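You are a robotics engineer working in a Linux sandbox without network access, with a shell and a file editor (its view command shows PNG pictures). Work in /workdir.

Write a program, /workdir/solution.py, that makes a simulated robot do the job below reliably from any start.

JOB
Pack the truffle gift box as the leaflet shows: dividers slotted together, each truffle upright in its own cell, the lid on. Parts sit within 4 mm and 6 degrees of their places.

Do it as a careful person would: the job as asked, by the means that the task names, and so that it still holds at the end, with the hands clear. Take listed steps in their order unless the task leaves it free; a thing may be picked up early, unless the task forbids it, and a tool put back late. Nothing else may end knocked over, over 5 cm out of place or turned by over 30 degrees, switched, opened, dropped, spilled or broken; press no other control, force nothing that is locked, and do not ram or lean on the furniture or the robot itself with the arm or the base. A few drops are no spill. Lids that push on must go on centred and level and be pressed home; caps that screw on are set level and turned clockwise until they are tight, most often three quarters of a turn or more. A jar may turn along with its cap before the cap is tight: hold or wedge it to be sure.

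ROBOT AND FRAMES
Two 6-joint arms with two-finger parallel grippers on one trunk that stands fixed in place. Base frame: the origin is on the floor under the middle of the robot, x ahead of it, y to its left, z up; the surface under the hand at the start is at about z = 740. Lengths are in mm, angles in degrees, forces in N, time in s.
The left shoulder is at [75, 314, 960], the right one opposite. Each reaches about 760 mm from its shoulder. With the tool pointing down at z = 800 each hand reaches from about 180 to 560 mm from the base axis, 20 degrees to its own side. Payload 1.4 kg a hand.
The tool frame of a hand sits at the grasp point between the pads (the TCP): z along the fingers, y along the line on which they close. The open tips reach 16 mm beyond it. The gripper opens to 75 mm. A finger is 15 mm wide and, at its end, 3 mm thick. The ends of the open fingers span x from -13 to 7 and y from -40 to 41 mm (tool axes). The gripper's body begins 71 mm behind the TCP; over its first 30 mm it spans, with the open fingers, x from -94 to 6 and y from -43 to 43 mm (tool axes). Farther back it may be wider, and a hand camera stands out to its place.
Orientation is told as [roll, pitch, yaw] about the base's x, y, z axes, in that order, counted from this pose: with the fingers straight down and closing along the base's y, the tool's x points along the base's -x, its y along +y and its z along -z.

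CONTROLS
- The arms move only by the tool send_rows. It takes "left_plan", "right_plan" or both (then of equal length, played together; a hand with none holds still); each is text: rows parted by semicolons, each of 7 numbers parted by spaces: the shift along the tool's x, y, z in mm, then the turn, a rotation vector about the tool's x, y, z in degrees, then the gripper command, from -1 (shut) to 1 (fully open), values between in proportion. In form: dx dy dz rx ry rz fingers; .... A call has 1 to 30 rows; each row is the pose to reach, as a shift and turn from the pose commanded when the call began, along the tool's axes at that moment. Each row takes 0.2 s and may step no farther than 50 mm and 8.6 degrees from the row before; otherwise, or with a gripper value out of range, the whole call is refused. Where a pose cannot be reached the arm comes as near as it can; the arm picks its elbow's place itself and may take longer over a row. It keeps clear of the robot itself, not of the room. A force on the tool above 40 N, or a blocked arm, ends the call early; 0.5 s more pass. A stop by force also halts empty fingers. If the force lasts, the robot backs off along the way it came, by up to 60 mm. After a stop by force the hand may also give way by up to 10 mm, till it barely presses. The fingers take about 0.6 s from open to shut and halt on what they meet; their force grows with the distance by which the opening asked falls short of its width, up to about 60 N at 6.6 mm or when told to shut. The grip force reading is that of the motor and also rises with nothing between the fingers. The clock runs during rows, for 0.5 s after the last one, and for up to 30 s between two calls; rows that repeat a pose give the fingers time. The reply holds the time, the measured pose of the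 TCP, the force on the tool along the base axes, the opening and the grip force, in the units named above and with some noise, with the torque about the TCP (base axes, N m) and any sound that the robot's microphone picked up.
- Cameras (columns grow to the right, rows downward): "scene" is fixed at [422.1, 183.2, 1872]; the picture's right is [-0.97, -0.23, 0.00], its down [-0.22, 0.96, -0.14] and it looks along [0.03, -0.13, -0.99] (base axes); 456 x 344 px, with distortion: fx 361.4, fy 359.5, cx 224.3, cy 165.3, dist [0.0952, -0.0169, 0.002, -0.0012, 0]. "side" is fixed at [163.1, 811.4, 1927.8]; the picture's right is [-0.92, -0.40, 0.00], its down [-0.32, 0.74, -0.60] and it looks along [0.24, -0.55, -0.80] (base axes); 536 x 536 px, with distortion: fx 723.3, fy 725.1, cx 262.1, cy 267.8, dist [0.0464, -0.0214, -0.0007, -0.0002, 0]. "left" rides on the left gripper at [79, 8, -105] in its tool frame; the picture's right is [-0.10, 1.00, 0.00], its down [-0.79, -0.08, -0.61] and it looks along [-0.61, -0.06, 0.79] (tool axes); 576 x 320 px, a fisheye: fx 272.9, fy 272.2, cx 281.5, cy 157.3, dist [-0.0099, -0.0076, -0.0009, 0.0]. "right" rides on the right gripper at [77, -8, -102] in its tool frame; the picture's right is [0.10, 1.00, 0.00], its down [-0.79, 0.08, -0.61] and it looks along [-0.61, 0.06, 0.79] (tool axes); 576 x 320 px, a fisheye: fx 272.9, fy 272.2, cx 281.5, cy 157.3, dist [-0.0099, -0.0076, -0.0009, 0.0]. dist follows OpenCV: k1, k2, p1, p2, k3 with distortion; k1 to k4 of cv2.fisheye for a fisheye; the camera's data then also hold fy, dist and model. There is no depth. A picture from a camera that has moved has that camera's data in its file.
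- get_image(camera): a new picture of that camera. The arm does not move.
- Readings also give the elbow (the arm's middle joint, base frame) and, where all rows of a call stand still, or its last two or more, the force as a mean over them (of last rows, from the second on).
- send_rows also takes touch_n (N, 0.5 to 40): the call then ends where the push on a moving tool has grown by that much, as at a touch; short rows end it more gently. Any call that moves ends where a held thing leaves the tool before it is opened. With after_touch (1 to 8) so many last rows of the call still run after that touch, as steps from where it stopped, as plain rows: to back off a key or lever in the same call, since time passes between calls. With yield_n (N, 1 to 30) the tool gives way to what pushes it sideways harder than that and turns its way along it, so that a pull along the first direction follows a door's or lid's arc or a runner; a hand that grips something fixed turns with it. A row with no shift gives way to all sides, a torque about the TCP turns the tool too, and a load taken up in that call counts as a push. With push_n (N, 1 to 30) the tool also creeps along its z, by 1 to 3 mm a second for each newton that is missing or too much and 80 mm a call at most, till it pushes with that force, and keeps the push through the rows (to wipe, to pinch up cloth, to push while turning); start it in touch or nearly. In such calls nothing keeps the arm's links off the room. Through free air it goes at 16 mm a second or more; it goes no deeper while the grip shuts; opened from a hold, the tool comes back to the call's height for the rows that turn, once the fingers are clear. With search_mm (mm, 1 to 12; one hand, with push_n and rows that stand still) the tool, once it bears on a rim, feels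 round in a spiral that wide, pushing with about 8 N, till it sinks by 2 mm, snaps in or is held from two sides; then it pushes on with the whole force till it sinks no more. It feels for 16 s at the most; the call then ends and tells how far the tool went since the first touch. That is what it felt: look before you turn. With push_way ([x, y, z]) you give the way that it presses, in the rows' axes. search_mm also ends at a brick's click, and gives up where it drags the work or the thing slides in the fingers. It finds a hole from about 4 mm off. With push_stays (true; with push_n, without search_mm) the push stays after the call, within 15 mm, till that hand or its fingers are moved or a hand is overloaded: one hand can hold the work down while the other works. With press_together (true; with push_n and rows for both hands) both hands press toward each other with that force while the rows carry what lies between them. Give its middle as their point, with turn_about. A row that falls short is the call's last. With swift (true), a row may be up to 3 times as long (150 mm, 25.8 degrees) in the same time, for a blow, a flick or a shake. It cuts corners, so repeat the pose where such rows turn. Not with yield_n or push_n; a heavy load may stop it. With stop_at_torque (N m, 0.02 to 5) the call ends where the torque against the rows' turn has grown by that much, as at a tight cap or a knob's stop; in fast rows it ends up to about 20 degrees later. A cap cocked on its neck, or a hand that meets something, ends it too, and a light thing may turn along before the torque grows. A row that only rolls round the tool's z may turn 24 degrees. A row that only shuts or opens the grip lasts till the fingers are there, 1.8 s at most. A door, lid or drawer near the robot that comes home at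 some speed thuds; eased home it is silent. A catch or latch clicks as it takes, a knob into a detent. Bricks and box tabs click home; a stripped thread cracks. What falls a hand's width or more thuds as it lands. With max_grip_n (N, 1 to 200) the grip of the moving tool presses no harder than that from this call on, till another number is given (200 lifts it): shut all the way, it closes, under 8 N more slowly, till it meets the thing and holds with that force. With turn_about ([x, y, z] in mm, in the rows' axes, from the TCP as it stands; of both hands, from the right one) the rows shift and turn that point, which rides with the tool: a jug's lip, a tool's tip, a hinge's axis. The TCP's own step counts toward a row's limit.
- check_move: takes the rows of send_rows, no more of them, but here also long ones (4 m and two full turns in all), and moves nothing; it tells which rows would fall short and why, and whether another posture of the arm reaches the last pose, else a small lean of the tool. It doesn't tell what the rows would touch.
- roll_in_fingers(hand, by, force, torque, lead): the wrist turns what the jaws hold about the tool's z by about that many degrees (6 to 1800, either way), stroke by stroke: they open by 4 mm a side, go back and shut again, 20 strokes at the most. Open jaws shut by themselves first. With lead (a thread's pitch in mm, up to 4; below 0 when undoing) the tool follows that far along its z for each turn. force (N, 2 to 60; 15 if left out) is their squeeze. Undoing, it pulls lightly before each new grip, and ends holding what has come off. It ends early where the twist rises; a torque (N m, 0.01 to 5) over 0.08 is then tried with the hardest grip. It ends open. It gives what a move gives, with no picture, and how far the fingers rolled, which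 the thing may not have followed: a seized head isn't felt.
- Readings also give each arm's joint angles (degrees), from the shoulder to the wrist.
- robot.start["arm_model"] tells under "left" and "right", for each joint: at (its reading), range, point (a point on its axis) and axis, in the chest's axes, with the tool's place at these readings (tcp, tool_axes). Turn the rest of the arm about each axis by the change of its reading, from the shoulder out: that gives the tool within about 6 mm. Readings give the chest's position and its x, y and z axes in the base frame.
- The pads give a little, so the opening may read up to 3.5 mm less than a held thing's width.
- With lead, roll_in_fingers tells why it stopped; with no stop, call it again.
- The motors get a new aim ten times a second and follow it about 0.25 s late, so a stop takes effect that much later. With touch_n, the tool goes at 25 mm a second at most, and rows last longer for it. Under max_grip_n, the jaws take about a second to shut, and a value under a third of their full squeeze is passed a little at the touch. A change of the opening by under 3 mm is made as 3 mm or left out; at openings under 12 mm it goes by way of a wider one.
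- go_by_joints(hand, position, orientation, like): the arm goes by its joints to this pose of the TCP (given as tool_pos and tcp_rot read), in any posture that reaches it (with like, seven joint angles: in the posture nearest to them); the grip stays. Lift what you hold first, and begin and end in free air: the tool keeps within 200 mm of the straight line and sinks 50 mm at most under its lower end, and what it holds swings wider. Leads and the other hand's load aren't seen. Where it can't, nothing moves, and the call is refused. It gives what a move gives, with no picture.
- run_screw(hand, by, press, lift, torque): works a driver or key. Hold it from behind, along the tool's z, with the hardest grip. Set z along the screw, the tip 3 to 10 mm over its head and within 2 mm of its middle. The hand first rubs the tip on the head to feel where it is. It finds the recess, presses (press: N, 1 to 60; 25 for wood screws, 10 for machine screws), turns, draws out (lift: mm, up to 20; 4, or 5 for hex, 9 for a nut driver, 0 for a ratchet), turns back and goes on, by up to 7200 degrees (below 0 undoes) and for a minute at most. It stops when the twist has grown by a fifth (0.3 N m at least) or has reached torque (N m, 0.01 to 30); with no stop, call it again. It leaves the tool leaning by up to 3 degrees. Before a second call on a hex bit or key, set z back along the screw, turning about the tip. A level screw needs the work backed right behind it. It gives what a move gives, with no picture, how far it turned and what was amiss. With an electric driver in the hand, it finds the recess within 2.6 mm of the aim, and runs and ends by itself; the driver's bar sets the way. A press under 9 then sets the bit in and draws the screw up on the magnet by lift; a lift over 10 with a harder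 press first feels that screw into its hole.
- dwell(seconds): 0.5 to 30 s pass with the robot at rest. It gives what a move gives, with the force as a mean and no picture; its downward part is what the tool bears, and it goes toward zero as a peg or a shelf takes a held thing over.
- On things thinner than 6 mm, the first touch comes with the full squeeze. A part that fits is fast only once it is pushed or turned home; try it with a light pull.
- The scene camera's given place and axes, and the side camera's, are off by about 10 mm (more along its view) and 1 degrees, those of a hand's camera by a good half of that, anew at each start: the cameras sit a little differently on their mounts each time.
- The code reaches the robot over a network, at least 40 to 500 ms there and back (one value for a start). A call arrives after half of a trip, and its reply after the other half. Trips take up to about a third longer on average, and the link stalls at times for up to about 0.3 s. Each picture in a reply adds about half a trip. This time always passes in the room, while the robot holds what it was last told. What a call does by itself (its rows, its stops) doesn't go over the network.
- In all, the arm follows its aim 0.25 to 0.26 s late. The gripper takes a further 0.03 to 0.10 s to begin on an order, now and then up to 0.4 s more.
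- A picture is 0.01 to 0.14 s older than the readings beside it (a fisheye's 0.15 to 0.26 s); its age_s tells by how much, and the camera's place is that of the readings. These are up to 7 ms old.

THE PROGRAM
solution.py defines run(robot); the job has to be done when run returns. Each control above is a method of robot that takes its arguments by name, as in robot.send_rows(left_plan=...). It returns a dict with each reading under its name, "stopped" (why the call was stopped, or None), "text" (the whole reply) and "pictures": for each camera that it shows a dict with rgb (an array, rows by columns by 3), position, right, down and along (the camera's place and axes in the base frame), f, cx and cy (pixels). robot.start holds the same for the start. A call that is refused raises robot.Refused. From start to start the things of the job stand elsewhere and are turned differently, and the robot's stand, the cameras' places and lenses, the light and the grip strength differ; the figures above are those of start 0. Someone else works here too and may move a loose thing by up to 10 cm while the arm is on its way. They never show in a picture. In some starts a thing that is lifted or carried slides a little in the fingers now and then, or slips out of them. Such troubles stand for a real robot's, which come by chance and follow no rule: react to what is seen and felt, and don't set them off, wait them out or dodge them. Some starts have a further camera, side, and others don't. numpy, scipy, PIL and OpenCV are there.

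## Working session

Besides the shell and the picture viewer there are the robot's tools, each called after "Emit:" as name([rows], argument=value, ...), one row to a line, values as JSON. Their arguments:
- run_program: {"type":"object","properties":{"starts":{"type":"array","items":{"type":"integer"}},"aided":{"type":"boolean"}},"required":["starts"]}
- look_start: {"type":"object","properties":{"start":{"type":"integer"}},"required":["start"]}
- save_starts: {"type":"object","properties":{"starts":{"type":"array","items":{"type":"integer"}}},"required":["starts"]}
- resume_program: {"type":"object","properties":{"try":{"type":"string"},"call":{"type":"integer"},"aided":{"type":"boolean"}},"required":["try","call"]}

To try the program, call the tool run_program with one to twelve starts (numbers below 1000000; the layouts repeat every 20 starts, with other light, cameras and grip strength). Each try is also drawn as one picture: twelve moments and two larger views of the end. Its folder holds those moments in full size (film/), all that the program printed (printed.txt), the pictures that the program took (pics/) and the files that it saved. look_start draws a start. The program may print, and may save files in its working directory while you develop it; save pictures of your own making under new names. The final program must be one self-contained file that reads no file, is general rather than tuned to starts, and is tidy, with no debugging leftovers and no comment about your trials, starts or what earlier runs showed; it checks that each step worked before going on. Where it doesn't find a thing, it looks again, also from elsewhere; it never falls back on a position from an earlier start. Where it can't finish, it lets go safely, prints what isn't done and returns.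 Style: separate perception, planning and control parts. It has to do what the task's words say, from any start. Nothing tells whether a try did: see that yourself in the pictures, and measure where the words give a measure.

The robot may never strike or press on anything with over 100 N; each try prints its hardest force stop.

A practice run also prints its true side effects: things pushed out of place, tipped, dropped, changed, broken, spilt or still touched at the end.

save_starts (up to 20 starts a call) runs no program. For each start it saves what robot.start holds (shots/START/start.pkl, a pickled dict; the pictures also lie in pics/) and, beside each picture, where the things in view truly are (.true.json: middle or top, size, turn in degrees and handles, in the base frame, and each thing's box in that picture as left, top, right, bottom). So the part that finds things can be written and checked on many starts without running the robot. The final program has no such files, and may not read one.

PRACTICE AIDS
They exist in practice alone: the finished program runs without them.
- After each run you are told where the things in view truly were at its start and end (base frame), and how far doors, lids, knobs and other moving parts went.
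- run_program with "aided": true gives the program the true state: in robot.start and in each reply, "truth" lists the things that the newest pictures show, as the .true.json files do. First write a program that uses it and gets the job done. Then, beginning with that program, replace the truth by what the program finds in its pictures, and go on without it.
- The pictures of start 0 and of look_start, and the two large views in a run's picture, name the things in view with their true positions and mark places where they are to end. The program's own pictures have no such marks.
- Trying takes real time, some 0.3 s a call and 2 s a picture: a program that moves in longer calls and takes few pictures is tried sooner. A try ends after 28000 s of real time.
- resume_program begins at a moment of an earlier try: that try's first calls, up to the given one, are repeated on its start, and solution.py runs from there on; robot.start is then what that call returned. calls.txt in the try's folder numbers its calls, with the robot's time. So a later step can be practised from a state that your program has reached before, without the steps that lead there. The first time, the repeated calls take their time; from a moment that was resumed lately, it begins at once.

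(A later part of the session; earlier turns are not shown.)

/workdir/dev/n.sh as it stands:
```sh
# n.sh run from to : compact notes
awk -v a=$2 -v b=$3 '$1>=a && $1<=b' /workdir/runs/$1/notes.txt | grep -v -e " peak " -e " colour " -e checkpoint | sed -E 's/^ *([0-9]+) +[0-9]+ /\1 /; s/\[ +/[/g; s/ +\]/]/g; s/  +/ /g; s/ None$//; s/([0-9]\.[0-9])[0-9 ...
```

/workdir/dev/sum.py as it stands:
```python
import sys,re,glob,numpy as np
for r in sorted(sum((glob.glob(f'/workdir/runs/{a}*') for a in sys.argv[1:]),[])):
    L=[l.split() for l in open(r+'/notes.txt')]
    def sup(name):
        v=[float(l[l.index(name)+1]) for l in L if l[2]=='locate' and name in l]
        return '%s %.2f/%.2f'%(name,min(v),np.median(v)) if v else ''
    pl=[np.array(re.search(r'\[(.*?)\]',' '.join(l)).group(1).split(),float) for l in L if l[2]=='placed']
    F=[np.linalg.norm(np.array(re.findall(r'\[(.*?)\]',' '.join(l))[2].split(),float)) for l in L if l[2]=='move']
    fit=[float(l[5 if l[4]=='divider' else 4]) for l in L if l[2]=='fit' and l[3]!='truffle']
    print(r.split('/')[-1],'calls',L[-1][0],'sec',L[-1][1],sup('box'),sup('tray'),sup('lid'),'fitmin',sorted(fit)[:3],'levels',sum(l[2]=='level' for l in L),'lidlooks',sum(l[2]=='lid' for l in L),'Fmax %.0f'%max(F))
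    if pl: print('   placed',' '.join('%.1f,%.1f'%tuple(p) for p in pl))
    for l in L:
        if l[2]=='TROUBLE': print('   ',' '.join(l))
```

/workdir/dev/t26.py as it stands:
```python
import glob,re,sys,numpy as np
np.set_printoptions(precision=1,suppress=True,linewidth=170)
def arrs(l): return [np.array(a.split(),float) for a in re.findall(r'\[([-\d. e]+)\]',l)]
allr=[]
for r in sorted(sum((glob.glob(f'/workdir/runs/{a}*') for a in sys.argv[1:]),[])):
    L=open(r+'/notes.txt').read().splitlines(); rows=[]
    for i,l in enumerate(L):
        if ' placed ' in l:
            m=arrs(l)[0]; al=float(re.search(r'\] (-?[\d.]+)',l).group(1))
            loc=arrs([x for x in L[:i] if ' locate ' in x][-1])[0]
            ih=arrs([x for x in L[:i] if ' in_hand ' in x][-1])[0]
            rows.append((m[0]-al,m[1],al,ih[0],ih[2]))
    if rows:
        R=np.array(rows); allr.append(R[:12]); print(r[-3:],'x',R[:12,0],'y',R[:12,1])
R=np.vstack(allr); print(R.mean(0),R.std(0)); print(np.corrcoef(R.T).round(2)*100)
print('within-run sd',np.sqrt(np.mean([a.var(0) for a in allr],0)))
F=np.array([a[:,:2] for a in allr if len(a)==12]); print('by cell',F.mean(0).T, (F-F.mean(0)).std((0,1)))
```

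```bash
cd /workdir; ls -d runs/028*; python dev/sum.py 028; python dev/t26.py 028
```

```text
runs/028_start106
runs/028_start109
runs/028_start110
runs/028_start112
028_start106 calls 606 sec 1129 box 0.62/0.86 tray 0.50/0.98 lid 0.92/0.94 fitmin [0.2, 0.21, 0.47] levels 5 lidlooks 10 Fmax 18
   placed -0.3,1.0 1.2,-0.2 -1.2,0.4 -1.0,-1.4 -0.1,-0.4 -1.8,-1.2 0.9,-0.4 -0.6,0.4 -0.5,0.9 -1.3,-0.6 0.2,0.3 -0.3,-0.2
    109 197 TROUBLE place a long divider the left hand came down on something
028_start109 calls 111 sec 234 box 0.77/0.89 tray 0.90/0.97  fitmin [0.61, 0.71, 0.97] levels 0 lidlooks 0 Fmax 9
    70 117 TROUBLE place a long divider the box has moved
    78 144 TROUBLE place a long divider the box has moved
    88 172 TROUBLE place a long divider the box has moved
    96 196 TROUBLE place a long divider the box has moved
    104 220 TROUBLE place a long divider the box has moved
028_start110 calls 561 sec 993 box 0.73/0.88 tray 0.86/0.98 lid 0.93/0.93 fitmin [0.09, 0.56, 0.59] levels 5 lidlooks 16 Fmax 22
   placed -0.4,0.0 1.1,-0.9 -2.1,0.2 -0.7,-1.0 -0.5,-0.1 -0.3,-0.5 -0.0,0.8 -2.2,-0.6 -0.1,0.0 -1.0,-0.2 0.2,0.7 -2.5,1.6
028_start112 calls 685 sec 1170 box 0.70/0.85 tray 0.85/0.98 lid 0.94/0.95 fitmin [0.3, 0.57, 0.59] levels 7 lidlooks 7 Fmax 18
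   placed -0.2,-1.6 1.5,-1.0 -2.1,1.1 -0.8,0.1 -0.2,0.6 1.4,-0.2 -0.6,1.3 -1.2,-0.5 -0.5,-0.5 -4.0,1.3 0.3,0.3
    305 584 TROUBLE place a carob the left arm was stopped: stopped in row 10 (left hand): the held thing left the tool; the commanded pose is now the measured one
    613 1064 TROUBLE check the truffles a truffle stays off its place
    634 1095 TROUBLE put the lid on the right arm was stopped: stopped in row 4 (right hand): the held thing left the tool; the commanded pose is now the measured one
106 x [-1.5  0.  -2.4 -2.2 -1.3 -3.  -0.3 -1.8 -1.6 -2.5 -0.9 -1.5] y [ 1.  -0.2  0.4 -1.4 -0.4 -1.2 -0.4  0.4  0.9 -0.6  0.3 -0.2]
110 x [-1.6 -0.1 -3.3 -1.9 -1.7 -1.5 -1.2 -3.4 -1.3 -2.2 -1.  -3.7] y [ 0.  -0.9  0.2 -1.  -0.1 -0.5  0.8 -0.6  0.  -0.2  0.7  1.6]
112 x [-1.4  0.3 -3.3 -2.  -1.4  0.2 -1.8 -2.4 -1.7 -5.2 -0.9] y [-1.6 -1.   1.1  0.1  0.6 -0.2  1.3 -0.5 -0.5  1.3  0.3]
[-1.8 -0.   1.2  0.4 -0.2] [1.1 0.8 0.  0.8 0.7]
[[100. -31.   0. -40.  30.]
 [-31. 100.   0. -11.  11.]
 [  0.   0. 100.   0.   0.]
 [-40. -11.   0. 100. -13.]
 [ 30.  11.   0. -13. 100.]]
within-run sd [1.1 0.8 0.  0.8 0.7]
by cell [[-1.6 -0.  -2.8 -2.  -1.5 -2.3 -0.8 -2.6 -1.5 -2.4 -1.  -2.6]
 [ 0.5 -0.6  0.3 -1.2 -0.3 -0.8  0.2 -0.1  0.5 -0.4  0.5  0.7]] [0.5 0.4]
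```

```bash
cd /workdir; sh dev/n.sh 028_start112 270 350 200; echo; sh dev/n.sh 028_start112 520 690 200 | grep -v " move " | head -150
```

```text
270 locate right box 0.9 [-0.8 -1.0 0.3 0.6 -0.1 -0.0]
270 offset [-0.2 -0.1 1.7 0.2 0.5 -0.2] [(414, 17, 759, -87, 0)] [(411, 59, 762, -177, 6)]
271 move right [404.5 63.3 775.5] [-0.4 0.0 2.7 -0.2 0.0 0.0] [-2. -2.3 2.1] 16.60
272 move right [405.5 63.4 821.9] [0.5 0.1 -0.8 -0.1 -0.1 0.0] [-0.2 -1.1 -1.4] 16.60
272 step place a carob
273 move right [280.0 -311.5 870.0] [0.0 -1.5 0.0 -0.3 -0.5 -0.1] [2.7 -0.9 -0.4] 16.60
274 move left [317.7 269.8 807.2] [-0.0 0.3 1.4 0.1 0.0 0.6] [0.4 0. 1.4] 46.40
275 locate left left tray 0.9 [2.5 -3.8 0.0 1.9 0.1 -0.2]
275 fit carob 0.8 [0.3 -0.0 0. -0.]
276 move left [320.0 265.0 776.4] [-0.5 -0.3 0.7 -0.1 -0.2 -0.1] [0.5 0.6 1.7] 46.40
277 locate left left tray 0.9 [0.0 -0.1 0.0 -0.0 -0. 0.0]
277 fit carob 0.8 [0.0 -0.0 0. -0.]
277 reach [-0.3 -0.4 1.0 -0.1 -0.2 -0.2]
278 move left [320.2 264.3 775.6] [-0.0 -0.8 -0.3 -0.0 -0.0 -0.2] [-0.3 0.1 0.4] 25.60
279 move left [318.7 263.4 834.3] [-1.5 -1.7 -1.6 -0.0 -0.0 -0.3] [0.2 1. -2.4] 25.60
280 move left [456.7 -38.6 823.8] [0.6 -1.9 2.1 -0.5 -0.0 -0.5] [-4.1 3.5 -0.3] 25.60
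281 locate left box 0.8 [8.3 1.7 -0.5 0.9 -0.8 -0.1]
281 in_hand 0.6 [0.9 -0.1 -0.2 0. 0. 0.] [0.6 0.2 0.5 0.0 0.0 0.0]
282 move left [455.4 -43.5 791.2] [-2.5 1.5 -0.1 -0.0 0.3 0.0] [-2.7 3. 0.7] 25.60
283 move left [458.8 -45.7 791.9] [0.8 -0.6 0.6 -0.2 0.0 0.1] [-4. 3.5 0.2] 25.60
284 locate left box 0.8 [0.8 -2.1 -0.3 -0.5 0.0 0.5]
284 steer [-0.3 3.5 0.2 -0.5 -0.2 0.4]
285 move left [453.2 -45.5 787.7] [-1.6 0.3 -3.1 0.4 0.4 0.0] [3.6 -4.3 -1.6] 25.60
286 locate left box 0.8 [0.5 0.0 -0.1 -1.2 0.1 0.2]
286 steer [-1.3 -1.9 -4.5 -0.7 0.7 0.1]
287 move left [455.2 -45.8 791.7] [-1.6 1.2 -2.3 0.3 0.2 0.3] [-0.6 0.5 -1.6] 25.60
288 move left [456.0 -47.4 782.1] [-1.0 0.8 0.3 0.2 0.2 0.3] [-1.6 1.2 1.5] 25.60
289 locate left box 0.9 [-0.6 0.0 0.1 1.3 -0.0 -0.0]
289 steer [1.1 0.6 4.4 0.2 -0.0 -0.0]
290 move left [455.9 -46.6 779.7] [-0.4 0.5 1.1 0.2 -0.0 0.2] [0.2 -0.8 1.] 25.60
291 locate left box 0.9 [0.0 0.0 0.0 0.0 -0. 0.]
291 steer [0.6 0.1 0.6 0.2 -0.1 -0.0]
292 move left [456.0 -46.5 778.8] [-0.3 0.6 0.1 0.2 -0.0 0.3] [-2.6 2.4 1.1] 31.70
293 move left [456.7 -48.1 788.3] [0.3 -0.9 -3.3 0.2 -0.0 0.2] [0.6 -1.2 -2.1] 31.70
294 move left [457.0 -48.3 788.5] [0.6 -1.1 -3.1 0.2 -0.1 0.2] [-0.4 1.4 -0.5] 24.50
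295 move left [456.7 -48. 821.8] [0.3 -0.8 -1.8 0.2 -0.0 0.2] [0.2 1. -2.7] 24.50
296 locate left box 0.8 [-0.4 0.6 -0.0 -1.5 0.3 -0.5]
296 fit carob 0.7 [-0.2 -1.6 0. 0.]
296 placed [-0.2 -1.6] 1.2 [(414, 17, 759, -87, 0)] [(460, -44, 760, -80, 0)]
296 step place a carob
297 move left [321.1 319.3 807.0] [-1.4 1.2 1.3 0.2 0.1 0.1] [1.9 -0.9 -0.3] 46.40
298 locate left left tray 0.9 [-0.8 2.3 0.1 -0.8 -0.1 -0.3]
298 fit carob 0.9 [-0.0 -0.2 0. 0.]
299 move left [321.1 319.1 777.3] [-0.6 -0.8 1.6 0.1 -0.1 -0.0] [0.4 -0.8 2.6] 46.40
300 locate left left tray 0.9 [0.1 -0.4 0.0 0.1 -0.1 -0.1]
300 fit carob 0.8 [-0.0 -0.1 0. 0.]
300 reach [-0.3 -0.4 1.9 -0. -0.4 -0.0]
301 move left [323.3 319.2 775.6] [1.4 -0.1 -0.0 0.0 -0.2 0.0] [-2.3 0. 0.9] 46.40
302 locate left left tray 0.9 [-0.0 0.3 -0.0 0.0 0.0 0.0]
302 fit carob 0.8 [0.0 0.0 0. -0.]
302 reach [1.8 -0.8 0.1 0.0 -0.2 0.0]
303 move left [323.1 319.2 775.6] [0.5 -0.0 -0.1 -0.0 -0.2 -0.0] [0.1 -0.3 0.9] 25.90
304 move left [323.2 318.9 833.3] [0.6 -0.3 -2.4 -0.0 -0.1 -0.1] [0.2 -0.5 -3.] 25.90
305 move left [452.2 75.9 822.2] [0.2 0.3 1.2 -0.3 0.0 -0.3] [1.2 -1.6 -0.4] 0.0 stopped in row 10 (left hand): the held thing left the tool; the commanded pose is now the measured one
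305 TROUBLE place a carob the left arm was stopped: stopped in row 10 (left hand): the held thing left the tool; the commanded pose is now the measured one
306 move left [452.0 75.9 822.0] [-0.2 0. -0.2 0. 0. 0.] [0.1 0.2 -0.7] 15.80
307 move left [281.1 310.2 869.3] [1.1 0.2 -0.6 0.4 0.0 0.5] [4. 0.2 -0.3] 15.80
309 move left [351.8 63.7 852.4] [-1.8 0.7 2.4 -0.0 -0.0 0.1] [-3.3 1.5 -0.9] 74.90
310 locate left box 0.9 [-0.8 -0.1 -0. 2.6 -0.0 0.5]
311 move left [428.5 59.2 840.6] [0.1 -1.9 0.6 -0.0 -0.3 0.] [-3.8 2.8 -1.1] 74.90
312 locate left box 0.9 [-1.2 1.1 -0.1 0.5 0.2 -0.8]
313 move left [370.5 -6.9 837.9] [-2.5 0.7 -2.0 0.0 0.6 -0.6] [4.3 -4.1 0.] 74.90
314 locate left box 0.8 [2.6 -2.1 -0.0 -2.7 -0.3 0.8]
314 fit carob 0.5 [-3.3 4.2 -0. 0.]
314 step place a carob
315 move left [345.7 386.9 868.9] [-1.1 0.4 -1.0 0.3 -0.0 0.3] [-2.3 -0.8 -0.9] 74.90
316 locate left left tray 1.0 [-1.7 -0.7 -0.3 -0.6 -0.0 0.2]
317 move left [315.7 330.4 869.7] [-0.8 -1.5 -0.2 -0.8 0.2 -0.3] [4. 0.5 -0.1] 74.90
318 locate left left tray 1.0 [1.2 -0.6 0.1 1.0 -0.0 0.0]
319 move left [359.9 285.6 870.8] [1.3 -0.5 0.8 -0.1 -0.3 -0.4] [-2.9 1.1 0.4] 74.90
320 locate left left tray 0.9 [-0.6 -0.8 -0.0 -0.0 0. -0.0]
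320 fit truffle 0.9 [0.2 1.3 0. 0.]
320 fit truffle 0.8 [0.2 0.5 0. -0.]
320 fit truffle 0.9 [0.0 0.4 0. 0.]
320 fit truffle 0.9 [0.6 -0.5 0. 0.]
320 fit truffle 0.9 [0.1 -0.0 0. 0.]
320 fit truffle 0.9 [0.5 -0.4 0. 0.]
320 fit truffle 0.9 [0.3 0.6 0. -0.]
320 fit truffle 0.9 [0.3 0.0 0. -0.]
320 fit truffle 0.9 [0.5 0.8 0. -0.]
320 fit truffle 0.9 [0.6 1.4 0. -0.]
320 fit truffle 0.2 [0.3 -1.0 -0. 0.]
320 fit truffle 0.4 [0.6 -0.2 -0. -0.]
320 survey [('car', 330, 437), ('car', 328, 379), ('ras', 448, 374), ('coc', 383, 261), ('ras', 445, 316), ('ras', 443, 258), ('coc', 388, 377), ('coc', 386, 319), ('ras', 450, 432), ('coc', 391, 435)
321 move left [321.4 380.0 806.0] [-1.4 0.1 0.3 0.1 0.2 0.4] [1.3 0.6 0.5] 45.00
322 locate left left tray 0.9 [-0.6 3.3 0.3 0.6 -0.1 -0.1]
322 fit carob 0.8 [-0.1 0.0 0. 0.]
323 move left [321.9 383.1 776.3] [-0.1 0.5 0.6 0.0 0.1 0.1] [-0.1 -0.3 2.3] 45.00
324 locate left left tray 0.9 [-0.0 0.0 0.0 0.0 -0.0 -0.1]
324 fit carob 0.7 [-0.0 -0.0 0. 0.]
324 reach [0.2 0.6 0.9 0.0 -0.0 0.1]
325 move left [323.2 383.2 775.8] [1.2 0.3 -0.2 -0.1 -0.1 0.0] [0.4 0.2 0.4] 26.60
326 move left [321.8 382.6 834.5] [-0.1 -0.2 -1.5 -0.1 -0.0 0.1] [0.9 -0.6 -1.7] 26.60
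327 move left [370.5 -51.4 823.6] [-0.5 -0.8 1.8 -0.2 -0.2 -0.4] [-3.9 3.8 0.2] 26.60
328 locate left box 0.8 [-0.7 1.6 0.7 0.7 -0.1 0.0]
328 in_hand 0.8 [-0.6 -0.3 0.3 0. 0. -0.] [0.6 0.1 0.5 0.0 0.0 0.0]
329 move left [374.6 -48.3 790.5] [-0.7 1.5 -0.3 0.3 0.0 0.0] [-0.8 0.8 1.6] 26.60
330 move left [375.2 -48.9 790.1] [-0.1 0.9 -0.7 0.3 0.0 0.0] [-2.9 2.4 0.7] 26.60
331 locate left box 0.9 [0.4 -0.2 -0.0 -0.1 0.1 0.0]
331 steer [-1.1 0.3 -0.7 -0.0 0.3 0.0]
332 move left [376.0 -50.2 778.9] [1.0 0.2 -0.1 -0.0 -0. 0.0] [0.1 0. 0.3] 26.60
333 locate left box 0.9 [-0.2 0.0 0.1 -0.3 0.0 -0.0]
333 steer [-0. 0.9 0.1 0.1 -0.1 -0.0]
334 move left [376.4 -51.1 778.6] [1.4 -0.6 -0.1 -0.2 -0.1 0.0] [-2.1 2.2 1.7] 31.00
335 move left [376.6 -51.2 788.5] [1.6 -0.7 -3.2 -0.1 -0.0 -0.0] [0.2 0.5 -1.9] 31.00
336 move left [377.1 -50.9 788.8] [2.1 -0.4 -2.9 -0.1 -0.0 0.0] [0.8 -1.2 -1.6] 26.60
337 move left [375.8 -51.1 821.8] [0.8 -0.6 -1.9 -0.0 0.1 -0.0] [-0.1 0.4 -2.1] 26.60
338 locate left box 0.9 [0.4 -0.6 -0.4 -0.8 0.1 0.0]
338 fit carob 0.9 [1.4 -0.9 0. -0.]
338 placed [1.4 -0.9] 1.2 [(414, 17, 759, -87, 0)] [(378, -49, 760, -104, 0)]
338 step place a carob
339 move left [324.1 435.0 806.0] [-2.0 -1.2 0.2 0.1 -0.0 0.5] [-3. -1.5 0.4] 45.70
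340 locate left left tray 0.9 [-0.8 -0.1 -0.0 -1.6 -0.0 -0.3]
340 fit carob 0.8 [0.1 0.1 0. 0.]
341 move left [324.7 435.8 775.3] [-0.7 -0.5 -0.3 0.0 -0.2 0.2] [-1.6 -0.5 0.9] 45.70
342 locate left left tray 0.9 [-0.1 0.1 -0. 0.3 0.0 -0.0]
342 fit carob 0.8 [0.1 -0.0 0. 0.]
342 reach [-0.6 -0.1 0.3 -0.0 -0.3 0.2]
343 move left [325.1 435.8 775.2] [0.0 -0.2 -0.6 -0.0 -0.0 -0.2] [0.5 0.3 0.5] 27.70
344 move left [325.4 437.5 835.1] [0.3 1.4 -0.7 -0.0 -0.1 0.0] [0.4 0.5 -2.8] 27.70
345 move left [362.0 69.2 822.2] [-3.3 -1.3 1.2 -0.5 0.1 -0.4] [-2.9 3. 0.3] 27.70
346 locate left box 0.9 [-1.8 -0.0 -0.1 2.4 -0.3 -0.3]
346 in_hand 0.7 [0.7 0.1 0.1 -0. 0. -0.] [0.7 0.2 0.5 0.0 0.0 0.0]
347 move left [363.9 71.9 791.2] [-1.8 -0.5 0.9 -0.5 -0.0 0.1] [-0.5 0.2 1.5] 27.70
348 move left [365.6 72.8 789.8] [-0.1 0.3 -0.4 -0.3 0.1 0.2] [-2.1 3. 1.3] 27.70
349 locate left box 0.9 [-0.0 -0.1 0.0 0.0 -0.1 0.0]
349 steer [-0.3 0.2 -0.3 -0.2 -0.3 0.1]
350 move left [365.9 73.0 778.7] [0.4 0.6 0.2 0.0 -0.0 0.0] [-2.8 1.4 1.6] 27.70

520 locate left box 0.8 [0.2 -0.2 -0.0 0.1 -0.0 0.0]
520 steer [-0.3 0.8 -0.1 0.2 0.0 0.1]
525 locate left box 0.8 [-0.3 0.1 -0.3 -1.3 0.2 0.0]
525 fit raspberry 0.9 [0.2 0.3 0. 0.]
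525 placed [0.2 0.3] 1.2 [(414, 17, 759, -87, 0)] [(375, -6, 760, -106, 0)]
525 step push the left tray back
527 locate left left tray 1.0 [0.6 -2.5 0.1 -1.1 -0.0 0.0]
527 pushed [441.6 346.7 740.] -2.1 [582.9 350.6 740.] -0.33
532 locate left left tray 1.0 [6.0 6.8 1.6 -0.0 0.1 0.2]
532 pushed [568.3 349.8 740.] -0.5 [582.9 350.6 740.] -0.33
532 step push the right tray back
532 step check the truffles
534 locate left box 0.8 [-1.5 -0.2 -0.0 3.2 0.0 -0.3]
536 locate left box 0.8 [1.8 -0.4 -0.0 -2.7 -0.0 0.2]
536 fit carob 0.8 [0.3 0.7 0. -0.]
536 fit carob 0.7 [-2.6 -3.2 -0. 0.]
536 fit carob 0.7 [0.1 0.2 0. 0.]
536 fit carob 0.8 [-0.1 0.2 0. 0.]
536 fit coconut 0.8 [0.6 -0.0 0. -0.]
536 fit coconut 0.8 [0.2 0.1 0. -0.]
536 fit coconut 0.8 [0.2 -0.2 0. 0.]
536 fit coconut 0.7 [-0.0 0.0 0. 0.]
536 fit raspberry 0.8 [1.2 -0.0 0. 0.]
536 fit raspberry 0.6 [0.1 0.0 0. -0.]
536 fit raspberry 0.7 [0.0 0.3 0. 0.]
536 fit raspberry 0.8 [0.3 0.3 0. -0.]
536 inspect +0.9,+0.1 -1.0,-6.0 +0.7,+1.6 -1.3,-2.2 -0.2,+0.1 -0.0,+0.8 +0.5,+1.6 -1.4,-0.7 +0.1,-0.5 -0.3,-0.5 -1.7,-3.9 -0.7,+0.6
538 locate left box 0.8 [-2.1 0.6 0.0 2.0 0.0 -0.2]
541 locate left box 0.8 [0.5 -0.7 -0.0 0.5 -0.0 -0.0]
541 steer [-0.3 0.7 1.8 0.0 -0.0 -0.0]
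543 locate left box 0.8 [0.3 -0.3 0.0 -0.0 -0.0 0.0]
543 steer [-0.6 0.6 0.8 -0. -0.1 -0.0]
545 locate left box 0.8 [0.9 -0.1 -0.0 -0.0 -0.0 0.0]
545 steer [-1.2 0.1 -1.5 -0.1 -0.0 -0.0]
547 locate left box 0.8 [1. -0.9 -0.1 0.0 -0.0 0.0]
547 steer [0.0 1.6 0.0 0.1 -0.1 -0.1]
549 locate left box 0.8 [-0.1 -0.2 0.0 -0. -0.0 -0.0]
549 steer [0.2 0.5 -0.0 -0.0 -0.0 0.1]
553 locate left box 0.8 [-1.0 1.1 0.0 -0.7 0.1 0.0]
553 fit carob 0.6 [0.4 0.8 0. 0.]
553 centred [-0.9 -5.9] [-1.7 -5.5] [(367, 79, 760, -116, 0)]
555 locate left box 0.7 [-1.3 1.2 0.2 0.0 0.0 -0.1]
558 locate left box 0.7 [0.3 -0.0 0.0 -0.2 -0.0 0.0]
558 steer [-0.1 -0.5 0.4 -0.3 -0.0 -0.0]
560 locate left box 0.7 [0.4 -0.5 -0.1 0.2 -0.0 0.0]
560 steer [-1. 0.4 0.6 -0.1 0.0 0.0]
564 locate left box 0.7 [0.1 -0.1 -0.1 -0.5 0.1 -0.0]
564 fit raspberry 0.6 [4.5 0.1 0. 0.]
564 centred [-1.6 -3.8] [-1.7 0.6] [(456, 42, 760, -102, 0)]
566 locate left box 0.8 [-0.2 0.7 0.3 0.3 0.2 0.0]
568 locate left box 0.8 [1.2 -0.8 -0.3 -1.1 -0.3 0.2]
568 fit carob 0.8 [-0.1 0.3 0. -0.]
568 fit carob 0.6 [0.9 2.2 -0. -0.]
568 fit carob 0.7 [-0.0 0.6 0. 0.]
568 fit carob 0.7 [0.0 0.0 0. 0.]
568 fit coconut 0.8 [0.1 -0.0 0. -0.]
568 fit coconut 0.8 [0.0 -0.0 0. -0.]
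568 fit coconut 0.8 [0.1 0. 0. 0.]
568 fit coconut 0.8 [-0.0 -0.0 0. -0.]
568 fit raspberry 0.8 [-0.3 0.0 0. -0.]
568 fit raspberry 0.7 [0.3 -0.1 0. -0.]
568 fit raspberry 0.7 [-0.1 0.0 0. -0.]
568 fit raspberry 0.7 [-0.1 -0.0 0. 0.]
568 inspect +0.5,-0.0 -4.0,-4.6 +0.1,+1.5 -1.3,-2.1 -0.1,+0.1 +0.0,+0.7 +0.5,+1.7 -1.3,-0.7 -0.2,-0.5 +0.0,-0.6 -1.9,+0.5 -0.6,+0.5
570 locate left box 0.8 [-2.1 0.3 0.0 2.2 -0.0 -0.2]
573 locate left box 0.8 [0.6 -0.1 0.0 0.0 -0.0 -0.0]
573 steer [-0.5 -0.9 0.0 0.0 -0.1 0.2]
575 locate left box 0.8 [0. -0.0 0.0 0.0 -0.0 0.0]
575 steer [0.1 1.9 0.4 -0.1 0.0 -0.2]
577 locate left box 0.8 [1.1 -0.6 -0.2 -0.5 0.1 0.]
577 steer [-2.3 -0.9 -3.0 -0.4 0.4 -0.0]
579 locate left box 0.8 [0.5 -0.3 0.1 -0.4 -0.1 0.1]
579 steer [-1.0 0.3 -0.9 -0.0 -0.0 -0.3]
583 locate left box 0.8 [-0.9 0.1 -0.0 0.4 0.0 -0.0]
583 fit carob 0.6 [1.2 -2.3 -0. -0.]
583 centred [-3.9 -4.6] [-1.6 -3.3] [(367, 79, 760, -116, 0)]
585 locate left box 0.8 [-0.3 1.6 0.2 0.0 0.1 -0.1]
587 locate left box 0.8 [0.9 -0.7 -0.1 -2.0 -0.0 0.2]
587 fit carob 0.7 [-0.1 0.1 0. -0.]
587 fit carob 0.6 [-0.6 2.8 0. 0.]
587 fit carob 0.7 [-0.1 0.2 -0. 0.]
587 fit carob 0.7 [0.0 0.2 0. 0.]
587 fit coconut 0.9 [-0.0 -0.1 0. -0.]
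587 fit coconut 0.8 [0.0 -0.0 0. -0.]
587 fit coconut 0.8 [-0.0 0.0 0. 0.]
587 fit coconut 0.8 [-0.0 -0.0 0. -0.]
587 fit raspberry 0.8 [0.0 -0.0 0. -0.]
587 fit raspberry 0.7 [0.1 -0.0 0. -0.]
587 fit raspberry 0.7 [-0.0 -0.0 0. -0.]
587 fit raspberry 0.7 [-0.0 -0.0 0. 0.]
587 inspect +0.4,-0.1 -4.5,-4.0 -0.1,+1.4 -1.6,-2.1 -0.1,-0.1 +0.0,+0.7 +0.4,+1.6 -1.3,-0.7 -0.1,-0.5 +0.1,-0.7 -1.8,+0.5 -0.6,+0.4
589 locate left box 0.7 [-3.5 -2.2 -0.4 3.1 0.0 -0.8]
592 locate left box 0.7 [-0.1 1.1 0.3 -0.6 -0.1 0.2]
592 steer [0.4 -1.6 -0.9 -0.4 -0.1 -0.1]
594 locate left box 0.7 [0.4 -0.2 -0. 0.1 -0.0 0.0]
594 steer [-0.4 -0.7 0.2 -0.4 -0.2 -0.1]
598 locate left box 0.7 [-0.8 0.0 -0.0 -0.7 0.0 -0.0]
598 fit carob 0.7 [-0.2 -0.6 0. -0.]
598 centred [-4.4 -3.9] [-3.8 -4.2] [(395, 144, 754, 78, 75)]
600 locate left box 0.8 [3.8 0.8 -0.0 -0.0 0.1 0.3]
602 locate left box 0.8 [0.0 0.6 0.1 -1.7 -0.1 0.2]
602 fit carob 0.9 [0.1 0.0 0. -0.]
602 fit carob 0.7 [0.5 1.6 -0. -0.]
602 fit carob 0.8 [-0.0 -0.2 -0. 0.]
602 fit carob 0.8 [-0.0 -0.0 0. 0.]
602 fit coconut 0.9 [-0.0 0.0 0. -0.]
602 fit coconut 0.8 [-0.0 -0.0 0. -0.]
602 fit coconut 0.8 [-0.0 0.0 0. 0.]
602 fit coconut 0.8 [-0.0 -0.0 0. 0.]
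602 fit raspberry 0.9 [0.2 -0.0 0. -0.]
602 fit raspberry 0.7 [-0.2 -0. 0. -0.]
602 fit raspberry 0.7 [0.0 0.1 0. 0.]
602 fit raspberry 0.8 [-0.0 -0.1 0. -0.]
602 inspect +0.3,+0.0 -5.5,-3.6 +0.1,+1.4 -1.6,-2.1 -0.2,-0.0 +0.0,+0.7 +0.4,+1.6 -1.3,-0.7 +0.1,-0.6 -0.1,-0.7 -1.9,+0.5 -0.5,+0.3
604 locate left box 0.7 [-3.3 -1.9 -0.3 2.8 0.0 -0.8]
607 locate left box 0.7 [-0.1 0.3 0.2 -0.0 -0.1 0.1]
607 steer [0.1 0.1 1.0 -0.1 -0.0 -0.0]
609 locate left box 0.7 [0.3 -0.1 0. -0.1 -0.0 0.0]
609 steer [-0.4 0.5 0.0 -0.2 -0.0 -0.0]
613 locate left box 0.7 [0.2 -0.5 -0.1 -0.7 0.0 -0.0]
613 fit carob 0.5 [-0.3 -1.0 0. 0.]
613 centred [-5.4 -3.6] [-4.4 -4.0] [(395, 144, 754, 78, 75)]
613 TROUBLE check the truffles a truffle stays off its place
617 locate left box 0.9 [3.2 3.7 0.5 0.5 -0.0 0.7]
619 locate left box 0.8 [-1.9 -0.7 -0.1 0.0 0.0 -0.4]
621 locate left box 0.8 [1.9 -1.0 -0.2 -2.3 -0.0 0.3]
621 fit carob 0.7 [-0.1 0.0 0. -0.]
621 fit carob 0.5 [3.5 -1.5 0. 0.]
621 fit carob 0.8 [0.0 -0.1 0. 0.]
621 fit carob 0.7 [-0.0 -0.0 0. 0.]
621 fit coconut 0.8 [0.1 0.0 0. -0.]
621 fit coconut 0.8 [-0. 0.0 0. -0.]
621 fit coconut 0.8 [-0.0 -0.0 0. 0.]
621 fit coconut 0.8 [0.0 0.0 0. 0.]
621 fit raspberry 0.8 [-0.2 0.0 0. -0.]
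621 fit raspberry 0.7 [0.0 0.0 0. -0.]
621 fit raspberry 0.7 [-0.1 -0.0 0. -0.]
621 fit raspberry 0.8 [0.0 0.1 0. -0.]
621 inspect +0.3,-0.2 -2.9,-0.4 +0.3,+1.5 -1.5,-2.2 -0.1,+0.0 +0.0,+0.7 +0.4,+1.5 -1.4,-0.6 -0.2,-0.5 -0.0,-0.6 -1.9,+0.4 -0.6,+0.4
621 step put the lid on
624 locate right lid 0.9 [-2.3 -2.9 1.2 4.2 0.8 -0.5]
626 locate right lid 0.9 [0.3 1.2 -0.1 0.4 0.0 0.1]
632 locate right lid 0.9 [-0.3 -0.5 -0.0 -0.5 -0.0 0.0]
632 knob [0.3 1.7 -1.7 0.0 -0.0 -0.0] 154.00
634 TROUBLE put the lid on the right arm was stopped: stopped in row 4 (right hand): the held thing left the tool; the commanded pose is now the measured one
639 locate right lid 0.9 [-0.7 0.6 0.2 1.0 -0.0 -0.2]
641 locate right lid 0.9 [-0.0 1.7 -0.2 -1.1 -0. 0.2]
644 locate right lid 0.9 [0.0 -0.7 -0.0 -0.9 -0.0 0.0]
644 knob [-0.0 2.4 -0.9 0.5 -0.0 0.0] 154.00
649 locate left box 0.9 [-0.4 1.0 0.3 2.3 -0.0 0.0]
```

```bash
cd /workdir; ls runs/028_start112/film; ls runs/028_start112/*.png runs/028*.png 2>/dev/null
```

```text
00_0s.png
01_35s.png
02_73s.png
03_119s.png
04_170s.png
05_241s.png
06_381s.png
07_524s.png
08_684s.png
09_801s.png
10_897s.png
11_1003s.png
runs/028_start112/film.png
```

```bash
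cd /workdir/runs/028_start112; ls | grep -E "fit_(31[0-4]|536|568)_" | head -30; python - <<'E'
import cv2,glob
fs=sorted(glob.glob('fit_310_*locate*')+glob.glob('fit_312_*locate*')+glob.glob('fit_314_*locate*')+glob.glob('fit_536_*locate*'))
ims=[cv2.resize(cv2.imread(f),None,fx=.7,fy=.7,interpolation=cv2.INTER_AREA) for f in fs]
import numpy as np
cv2.imwrite('/tmp/a.png',np.vstack([np.hstack(ims[:2]),np.hstack(ims[2:4])]))
E
```

```text
fit_310_109_locate.jpg
fit_312_110_locate.jpg
fit_314_111_locate.jpg
fit_536_237_locate.jpg
fit_568_252_locate.jpg
```

View /tmp/a.png

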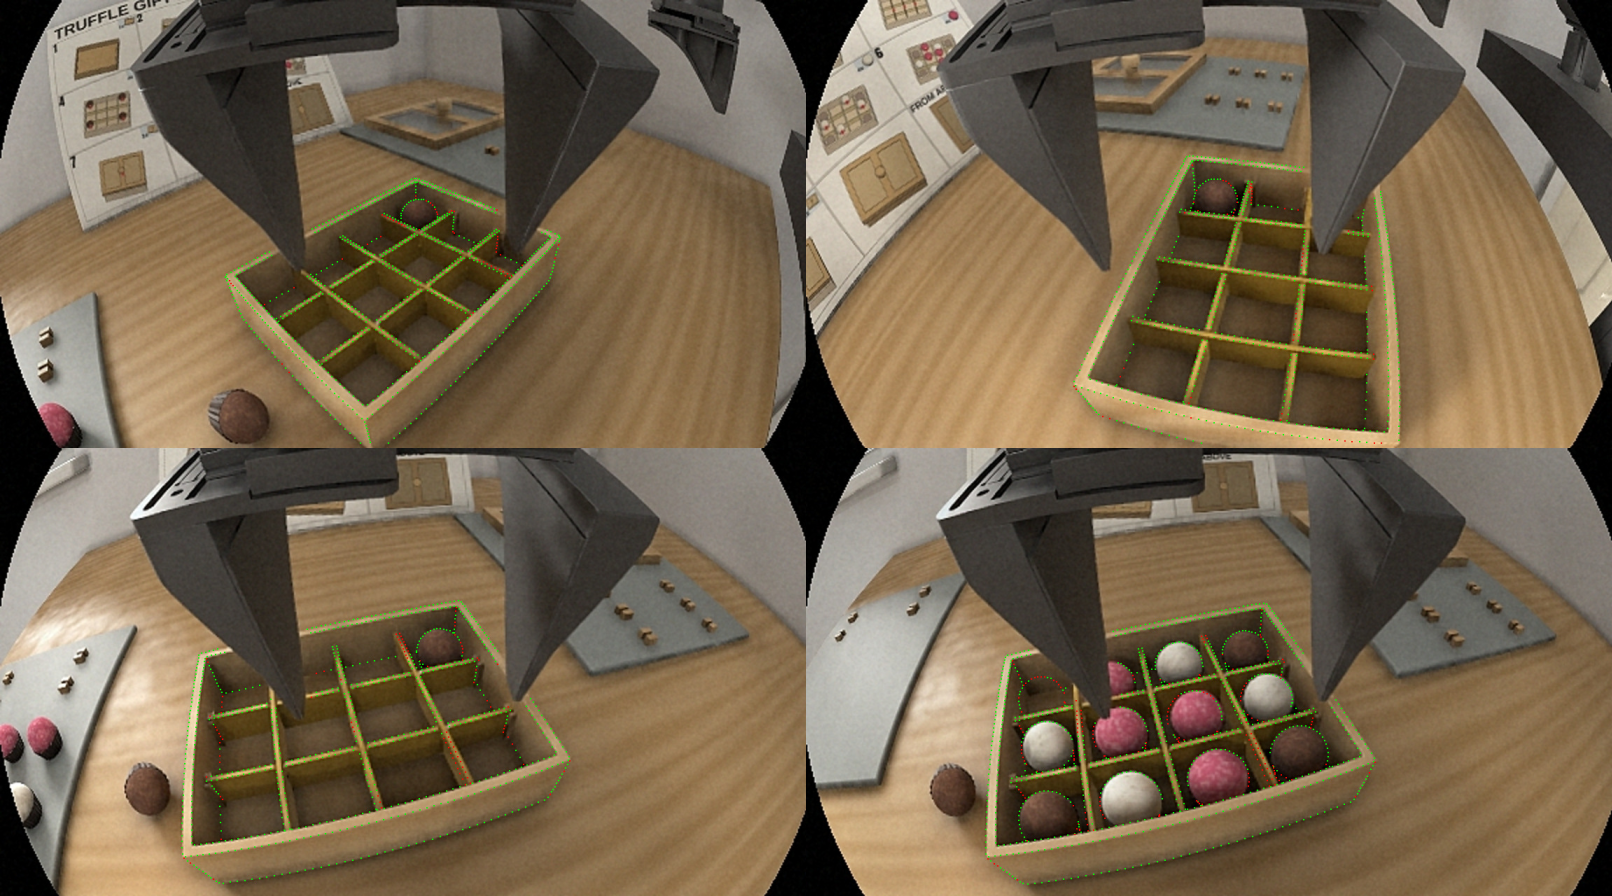

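```bash
cd /workdir/runs; for d in 0*; do if [ -f $d/calls.txt ]; then n=$(wc -l < $d/calls.txt); s=$(grep -c "left the tool" $d/notes.txt 2>/dev/null); st=$(grep -c " step " $d/notes.txt 2>/dev/null); echo -n "$d:$n/$st/$s  "; fi; done; echo; grep -H "left the tool" */notes.txt | grep -v TROUBLE | cut -c1-200; cat 028_start112/printed.txt | cut -c1-200
```

```text
002_start0:43//  003_start0:156//  004_start0:163//  005_start0:165//  006_start11:45//  006_start13:45//  006_start5:45//  006_start8:45//  007_start13:55//  007_start8:55//  008_start13:82/0/0  009_start13:77/0/0  010_start13:82/0/0  011_start13:119/0/0  012_start13:71/0/0  012_start8:71/0/0  013_start13:120/0/0  013_start8:64/0/0  014_start13:166/0/0  015_start13:200/0/0  016_start13:215/0/0  017_start13:97/0/0  017_start8:97/0/0  018_start13:54/0/0  018_start8:250/0/0  019_start8:67/0/0  020_start8:75/0/0  021_start8:71/0/0  022_start13:321/0/0  022_start8:340/0/0  023_start13:471/0/0  024_start0:453/25/0  024_start1:493/25/0  024_start2:458/25/2  024_start3:460/25/0  025_start104:529/26/0  025_start105:483/26/0  025_start106:544/19/0  025_start107:540/26/0  025_start109:426/8/0  025_start110:121/6/0  025_start111:485/26/0  025_start112:381/18/0  026_start104:656/1/12  027_start104:617/1/4  028_start106:606/26/0  028_start109:111/6/0  028_start110:561/26/0  028_start112:685/26/5  
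024_start2/notes.txt: 414  897 move right [ 643.35 -272.83  855.09] [ 0.25 -0.06  1.59 -0.04 -0.33 -0.02] [-1.8 -0.3 -0.2] 0.30 stopped in row 6 (right hand): the held thing left the tool; the command
026_start104/notes.txt: 514  804 move left [373.68  73.53 791.11] [ 2.25  1.09  3.28  0.44 -0.58 -0.43] [ 4.4 -3.6  3.1] 0.00 stopped in row 6 (left hand): the held thing left the tool; the commanded 
026_start104/notes.txt: 521  826 move left [419.13 -50.78 792.08] [ 1.48  1.06  2.06  0.4  -0.4   0.32] [ 0.7 -1.5  2.7] 0.00 stopped in row 6 (left hand): the held thing left the tool; the commanded 
026_start104/notes.txt: 528  845 move left [406.93  74.12 791.25] [ 2.78  2.5   3.79  1.03 -0.8  -0.33] [ 0.5 -0.7  2.4] 0.00 stopped in row 6 (left hand): the held thing left the tool; the commanded 
026_start104/notes.txt: 548  886 move left [368.21  32.56 790.71] [-6.83  0.48  5.66 -0.14  1.76 -0.21] [1.  0.  3.7] 0.00 stopped in row 3 (left hand): the held thing left the tool; the commanded pos
026_start104/notes.txt: 554  898 move left [408.55  -6.97 789.29] [-0.9  -0.49  4.52 -0.02  0.49  0.07] [0.4 0.3 3.8] 13.40 stopped in row 5 (left hand): the held thing left the tool; the commanded po
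026_start104/notes.txt: 561  916 move left [453.45  38.41 791.21] [-0.33  1.22  2.37 -0.1   0.28 -0.34] [ 7.6 -4.5  2.8] 0.00 stopped in row 5 (left hand): the held thing left the tool; the commanded 
027_start104/notes.txt: 530  148 move left [448.53  43.07 786.31] [-2.3  -2.02  0.09 -0.73  0.25 -0.09] [-0.1  0.  -0.3] 22.40 stopped in row 5 (left hand): the held thing left the tool; the commanded
027_start104/notes.txt: 610  290 move left [450.15  39.51 785.88] [ 0.14 -0.66  3.66  0.01  0.14  0.03] [-0.3  0.3  2.7] 20.20 stopped in row 6 (left hand): the held thing left the tool; the commanded
028_start112/notes.txt: 305  584 move left [452.29  75.9  822.22] [ 0.23  0.31  1.2  -0.36  0.04 -0.31] [ 1.2 -1.6 -0.4] 0.00 stopped in row 10 (left hand): the held thing left the tool; the commanded
028_start112/notes.txt: 561  995 move left [454.4   40.28 788.05] [-0.06  1.25  1.95  0.62  0.04 -0.02] [ 0.5  0.  -0.1] 20.90 stopped in row 3 (left hand): the held thing left the tool; the commanded
028_start112/notes.txt: 634 1095 move right [ 645.22 -268.36  835.96] [  2.29  -0.4  -16.61  -0.06  -0.4   -0.09] [-6.3 -0.8  0.9] 0.40 stopped in row 4 (right hand): the held thing left the tool; the
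Trouble (place a carob): the left arm was stopped: stopped in row 10 (left hand): the held thing left the tool; the commanded pose is now the measured one
Trouble (check the truffles): a truffle stays off its place
Trouble (put the lid on): the right arm was stopped: stopped in row 4 (right hand): the held thing left the tool; the commanded pose is now the measured one
```

```bash
cd /workdir/runs; sed -n '303,306p;632,636p' 028_start112/calls.txt | cut -c1-900; ls 028_start112 | grep -v -e fit_ -e cp_
```

```text
303 434.9 s send_rows
304 436.3 s send_rows
305 439.5 s send_rows
306 441.1 s send_rows
632 924.4 s get_image
633 927.6 s send_rows
634 929.4 s send_rows
635 931.0 s send_rows
636 934.4 s send_rows
calls.txt
film
film.png
log.pkl
notes.txt
pics
printed.txt
solution.py
```

```bash
cd /workdir/runs; for d in 024* 025* 028*; do grep -A3 " knob " $d/notes.txt | sed -E 's/^ *([0-9]+) +[0-9]+ /\1 /; s/\[ +/[/g; s/ +\]/]/g; s/  +/ /g; s/ None$//' | grep -v -e '^--' | awk -v d=$d 'NR%4!=0{print d, $0}' | cut -c1-150; done
```

```text
024_start0 418 knob [0.06 -0.84 0.8 -0.22 0.06 -0.1] 150.00
024_start0 419 move right [650.02 -279.92 780.45] [-1.2 -0.19 -2.88 0.03 0.35 -0.1] [-2.3 0.6 0.6] 22.80
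024_start0 420 move right [651.07 -281.15 848.83] [-0.2 -1.39 -4.38 -0.02 0.94 -0.1] [6.4 0.9 -0.6] 22.80
024_start1 458 knob [-2. 0.64 -0.99 -0.01 0.11 -0.15] 154.00
024_start1 459 move right [657. -301.92 782.12] [-0.72 0.54 -1.28 0.07 -0.07 0.1] [-0.8 0.1 -0.2] 22.70
024_start1 460 move right [648.59 -301.72 848.06] [-2.81 0.71 -3.76 0.08 0.33 0.2] [3. -0.9 -1.4] 22.70
024_start2 412 knob [-0.34 0.05 1.74 -0.25 -0.05 -0.07] 154.00
024_start2 413 move right [643.85 -273.13 783.28] [0.75 -0.36 -0.21 -0.05 -0.13 -0.02] [-0.6 0.7 1.] 22.40
024_start2 414 move right [643.35 -272.83 855.09] [0.25 -0.06 1.59 -0.04 -0.33 -0.02] [-1.8 -0.3 -0.2] 0.30 stopped in row 6 (right hand): the held th
024_start2 428 knob [0.37 1.18 0.25 0.37 -0.06 0.14] 154.00
024_start2 429 move right [640.76 -273.23 783.52] [0.28 -0.21 0.51 -0.01 -0.17 -0.27] [6.7 0.7 3.] 22.40
024_start2 430 move right [639.46 -272.33 850.8] [-1.02 0.69 -2.19 -0.03 0.23 -0.17] [-4.5 -0.9 -1.7] 22.40
024_start3 401 knob [-1. 1.92 0.12 0.25 -0.05 -0.13] 154.00
024_start3 402 move right [638.5 -275.74 782.58] [0.34 -0.27 -0.85 0.01 -0.17 -0.05] [-7.7 -0.2 0.6] 22.60
024_start3 403 move right [638.61 -275.04 852.88] [0.44 0.43 -0.55 0.01 -0.27 0.05] [-8.1 0. -1.8] 22.60
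025_start104 468 knob [-0.3 -0.14 0.09 -0.21 -0.12 -0.09] 154.00
025_start104 469 move right [639.49 -265.91 783.45] [0.3 -0.83 0.24 -0.09 -0.05 -0.09] [1.7 0. 1.3] 22.70
025_start104 470 move right [637.29 -265.32 851.07] [-1.9 -0.23 -2.16 -0.1 0.05 -0.09] [-5.3 0.1 -1.7] 22.70
025_start105 456 knob [0.51 -0.09 -0.55 -0.09 0.11 0.03] 156.00
025_start105 457 move right [637.12 -269.83 785.21] [-0.12 0.22 0.61 0.09 0.15 -0.29] [0.6 1.1 0.2] 22.70
025_start105 458 move right [638.23 -269.92 854.26] [0.98 0.12 -0.29 0.17 -0.06 -0.34] [-7.9 -0.1 -1.1] 22.70
025_start107 485 knob [-0.78 1.01 0.37 0.15 0.22 0.08] 154.00
025_start107 486 move right [640.05 -276.03 782.65] [1.08 0.76 -0.97 0.03 -0.16 -0.12] [2.6 0. 0.4] 22.80
025_start107 487 move right [639.75 -275.82 853.65] [0.78 0.96 0.03 0.03 -0.36 -0.02] [0.5 0.3 -0.1] 22.80
025_start107 519 knob [-0.57 1.37 -1.25 0.51 0.28 -0.05] 180.00
025_start107 520 move right [411.7 18.17 809.14] [-0.52 0.81 0.42 0.24 -0.07 0.01] [5.9 5.5 -0.3] 22.80
025_start107 521 move right [412.01 17.47 879.64] [-0.22 0.11 0.92 0.55 -0.47 0.] [-4.7 -4.5 -0.9] 22.80
025_start111 457 knob [-0.25 0. -1.28 -0.07 -0.04 -0.27] 152.00
025_start111 458 move right [638.34 -284.48 781.17] [-0.14 -0.7 -1.8 0.09 0.06 -0.02] [-6.4 0. -0.1] 22.80
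025_start111 459 move right [636.05 -284.77 846.43] [-2.44 -1. -6.5 -0.15 0.57 -0.15] [0. 0.3 -2.9] 22.80
028_start106 560 knob [0.15 0.68 -3.22 0.13 0. -0.] 154.00
028_start106 561 move right [633.68 -275.27 782.11] [-2.02 -0.17 -0.31 -0.17 0.31 -0.13] [4.7 -0.1 -1.3] 22.80
028_start106 562 move right [635.8 -274.17 857.07] [0.08 0.93 4.69 -0.19 -0.29 -0.03] [-5.8 -0.9 -1.6] 22.80
028_start110 494 knob [0.44 1.11 0.86 -0.23 -0.04 0.04] 152.00
028_start110 495 move right [643.97 -277.43 783.04] [0.19 -0.02 -0.47 0.1 0.16 -0.14] [-7.6 -0.1 -0.1] 22.60
028_start110 496 move right [642.57 -276.92 848.82] [-1.21 0.48 -4.67 0.09 0.46 -0.14] [-0.4 0.2 -2.3] 22.60
028_start112 632 knob [0.39 1.7 -1.72 0.09 -0.06 -0.03] 154.00
028_start112 633 move right [644.41 -267.86 783.37] [1.49 0.1 0.79 0.02 -0.19 -0.05] [-8.2 -1. 0.2] 22.70
028_start112 634 move right [645.22 -268.36 835.96] [2.29 -0.4 -16.61 -0.06 -0.4 -0.09] [-6.3 -0.8 0.9] 0.40 stopped in row 4 (right hand): the held t
028_start112 644 knob [-0.06 2.46 -0.93 0.53 -0.05 0.03] 154.00
028_start112 645 move right [640.12 -269.56 782.06] [-0.21 -0.64 -1.16 0. 0.01 -0.09] [0. -0.7 -0.2] 22.70
028_start112 646 move right [640.52 -269.26 851.86] [0.19 -0.34 -1.36 0.01 -0.29 0.01] [1. -0.3 -1.] 22.70
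```

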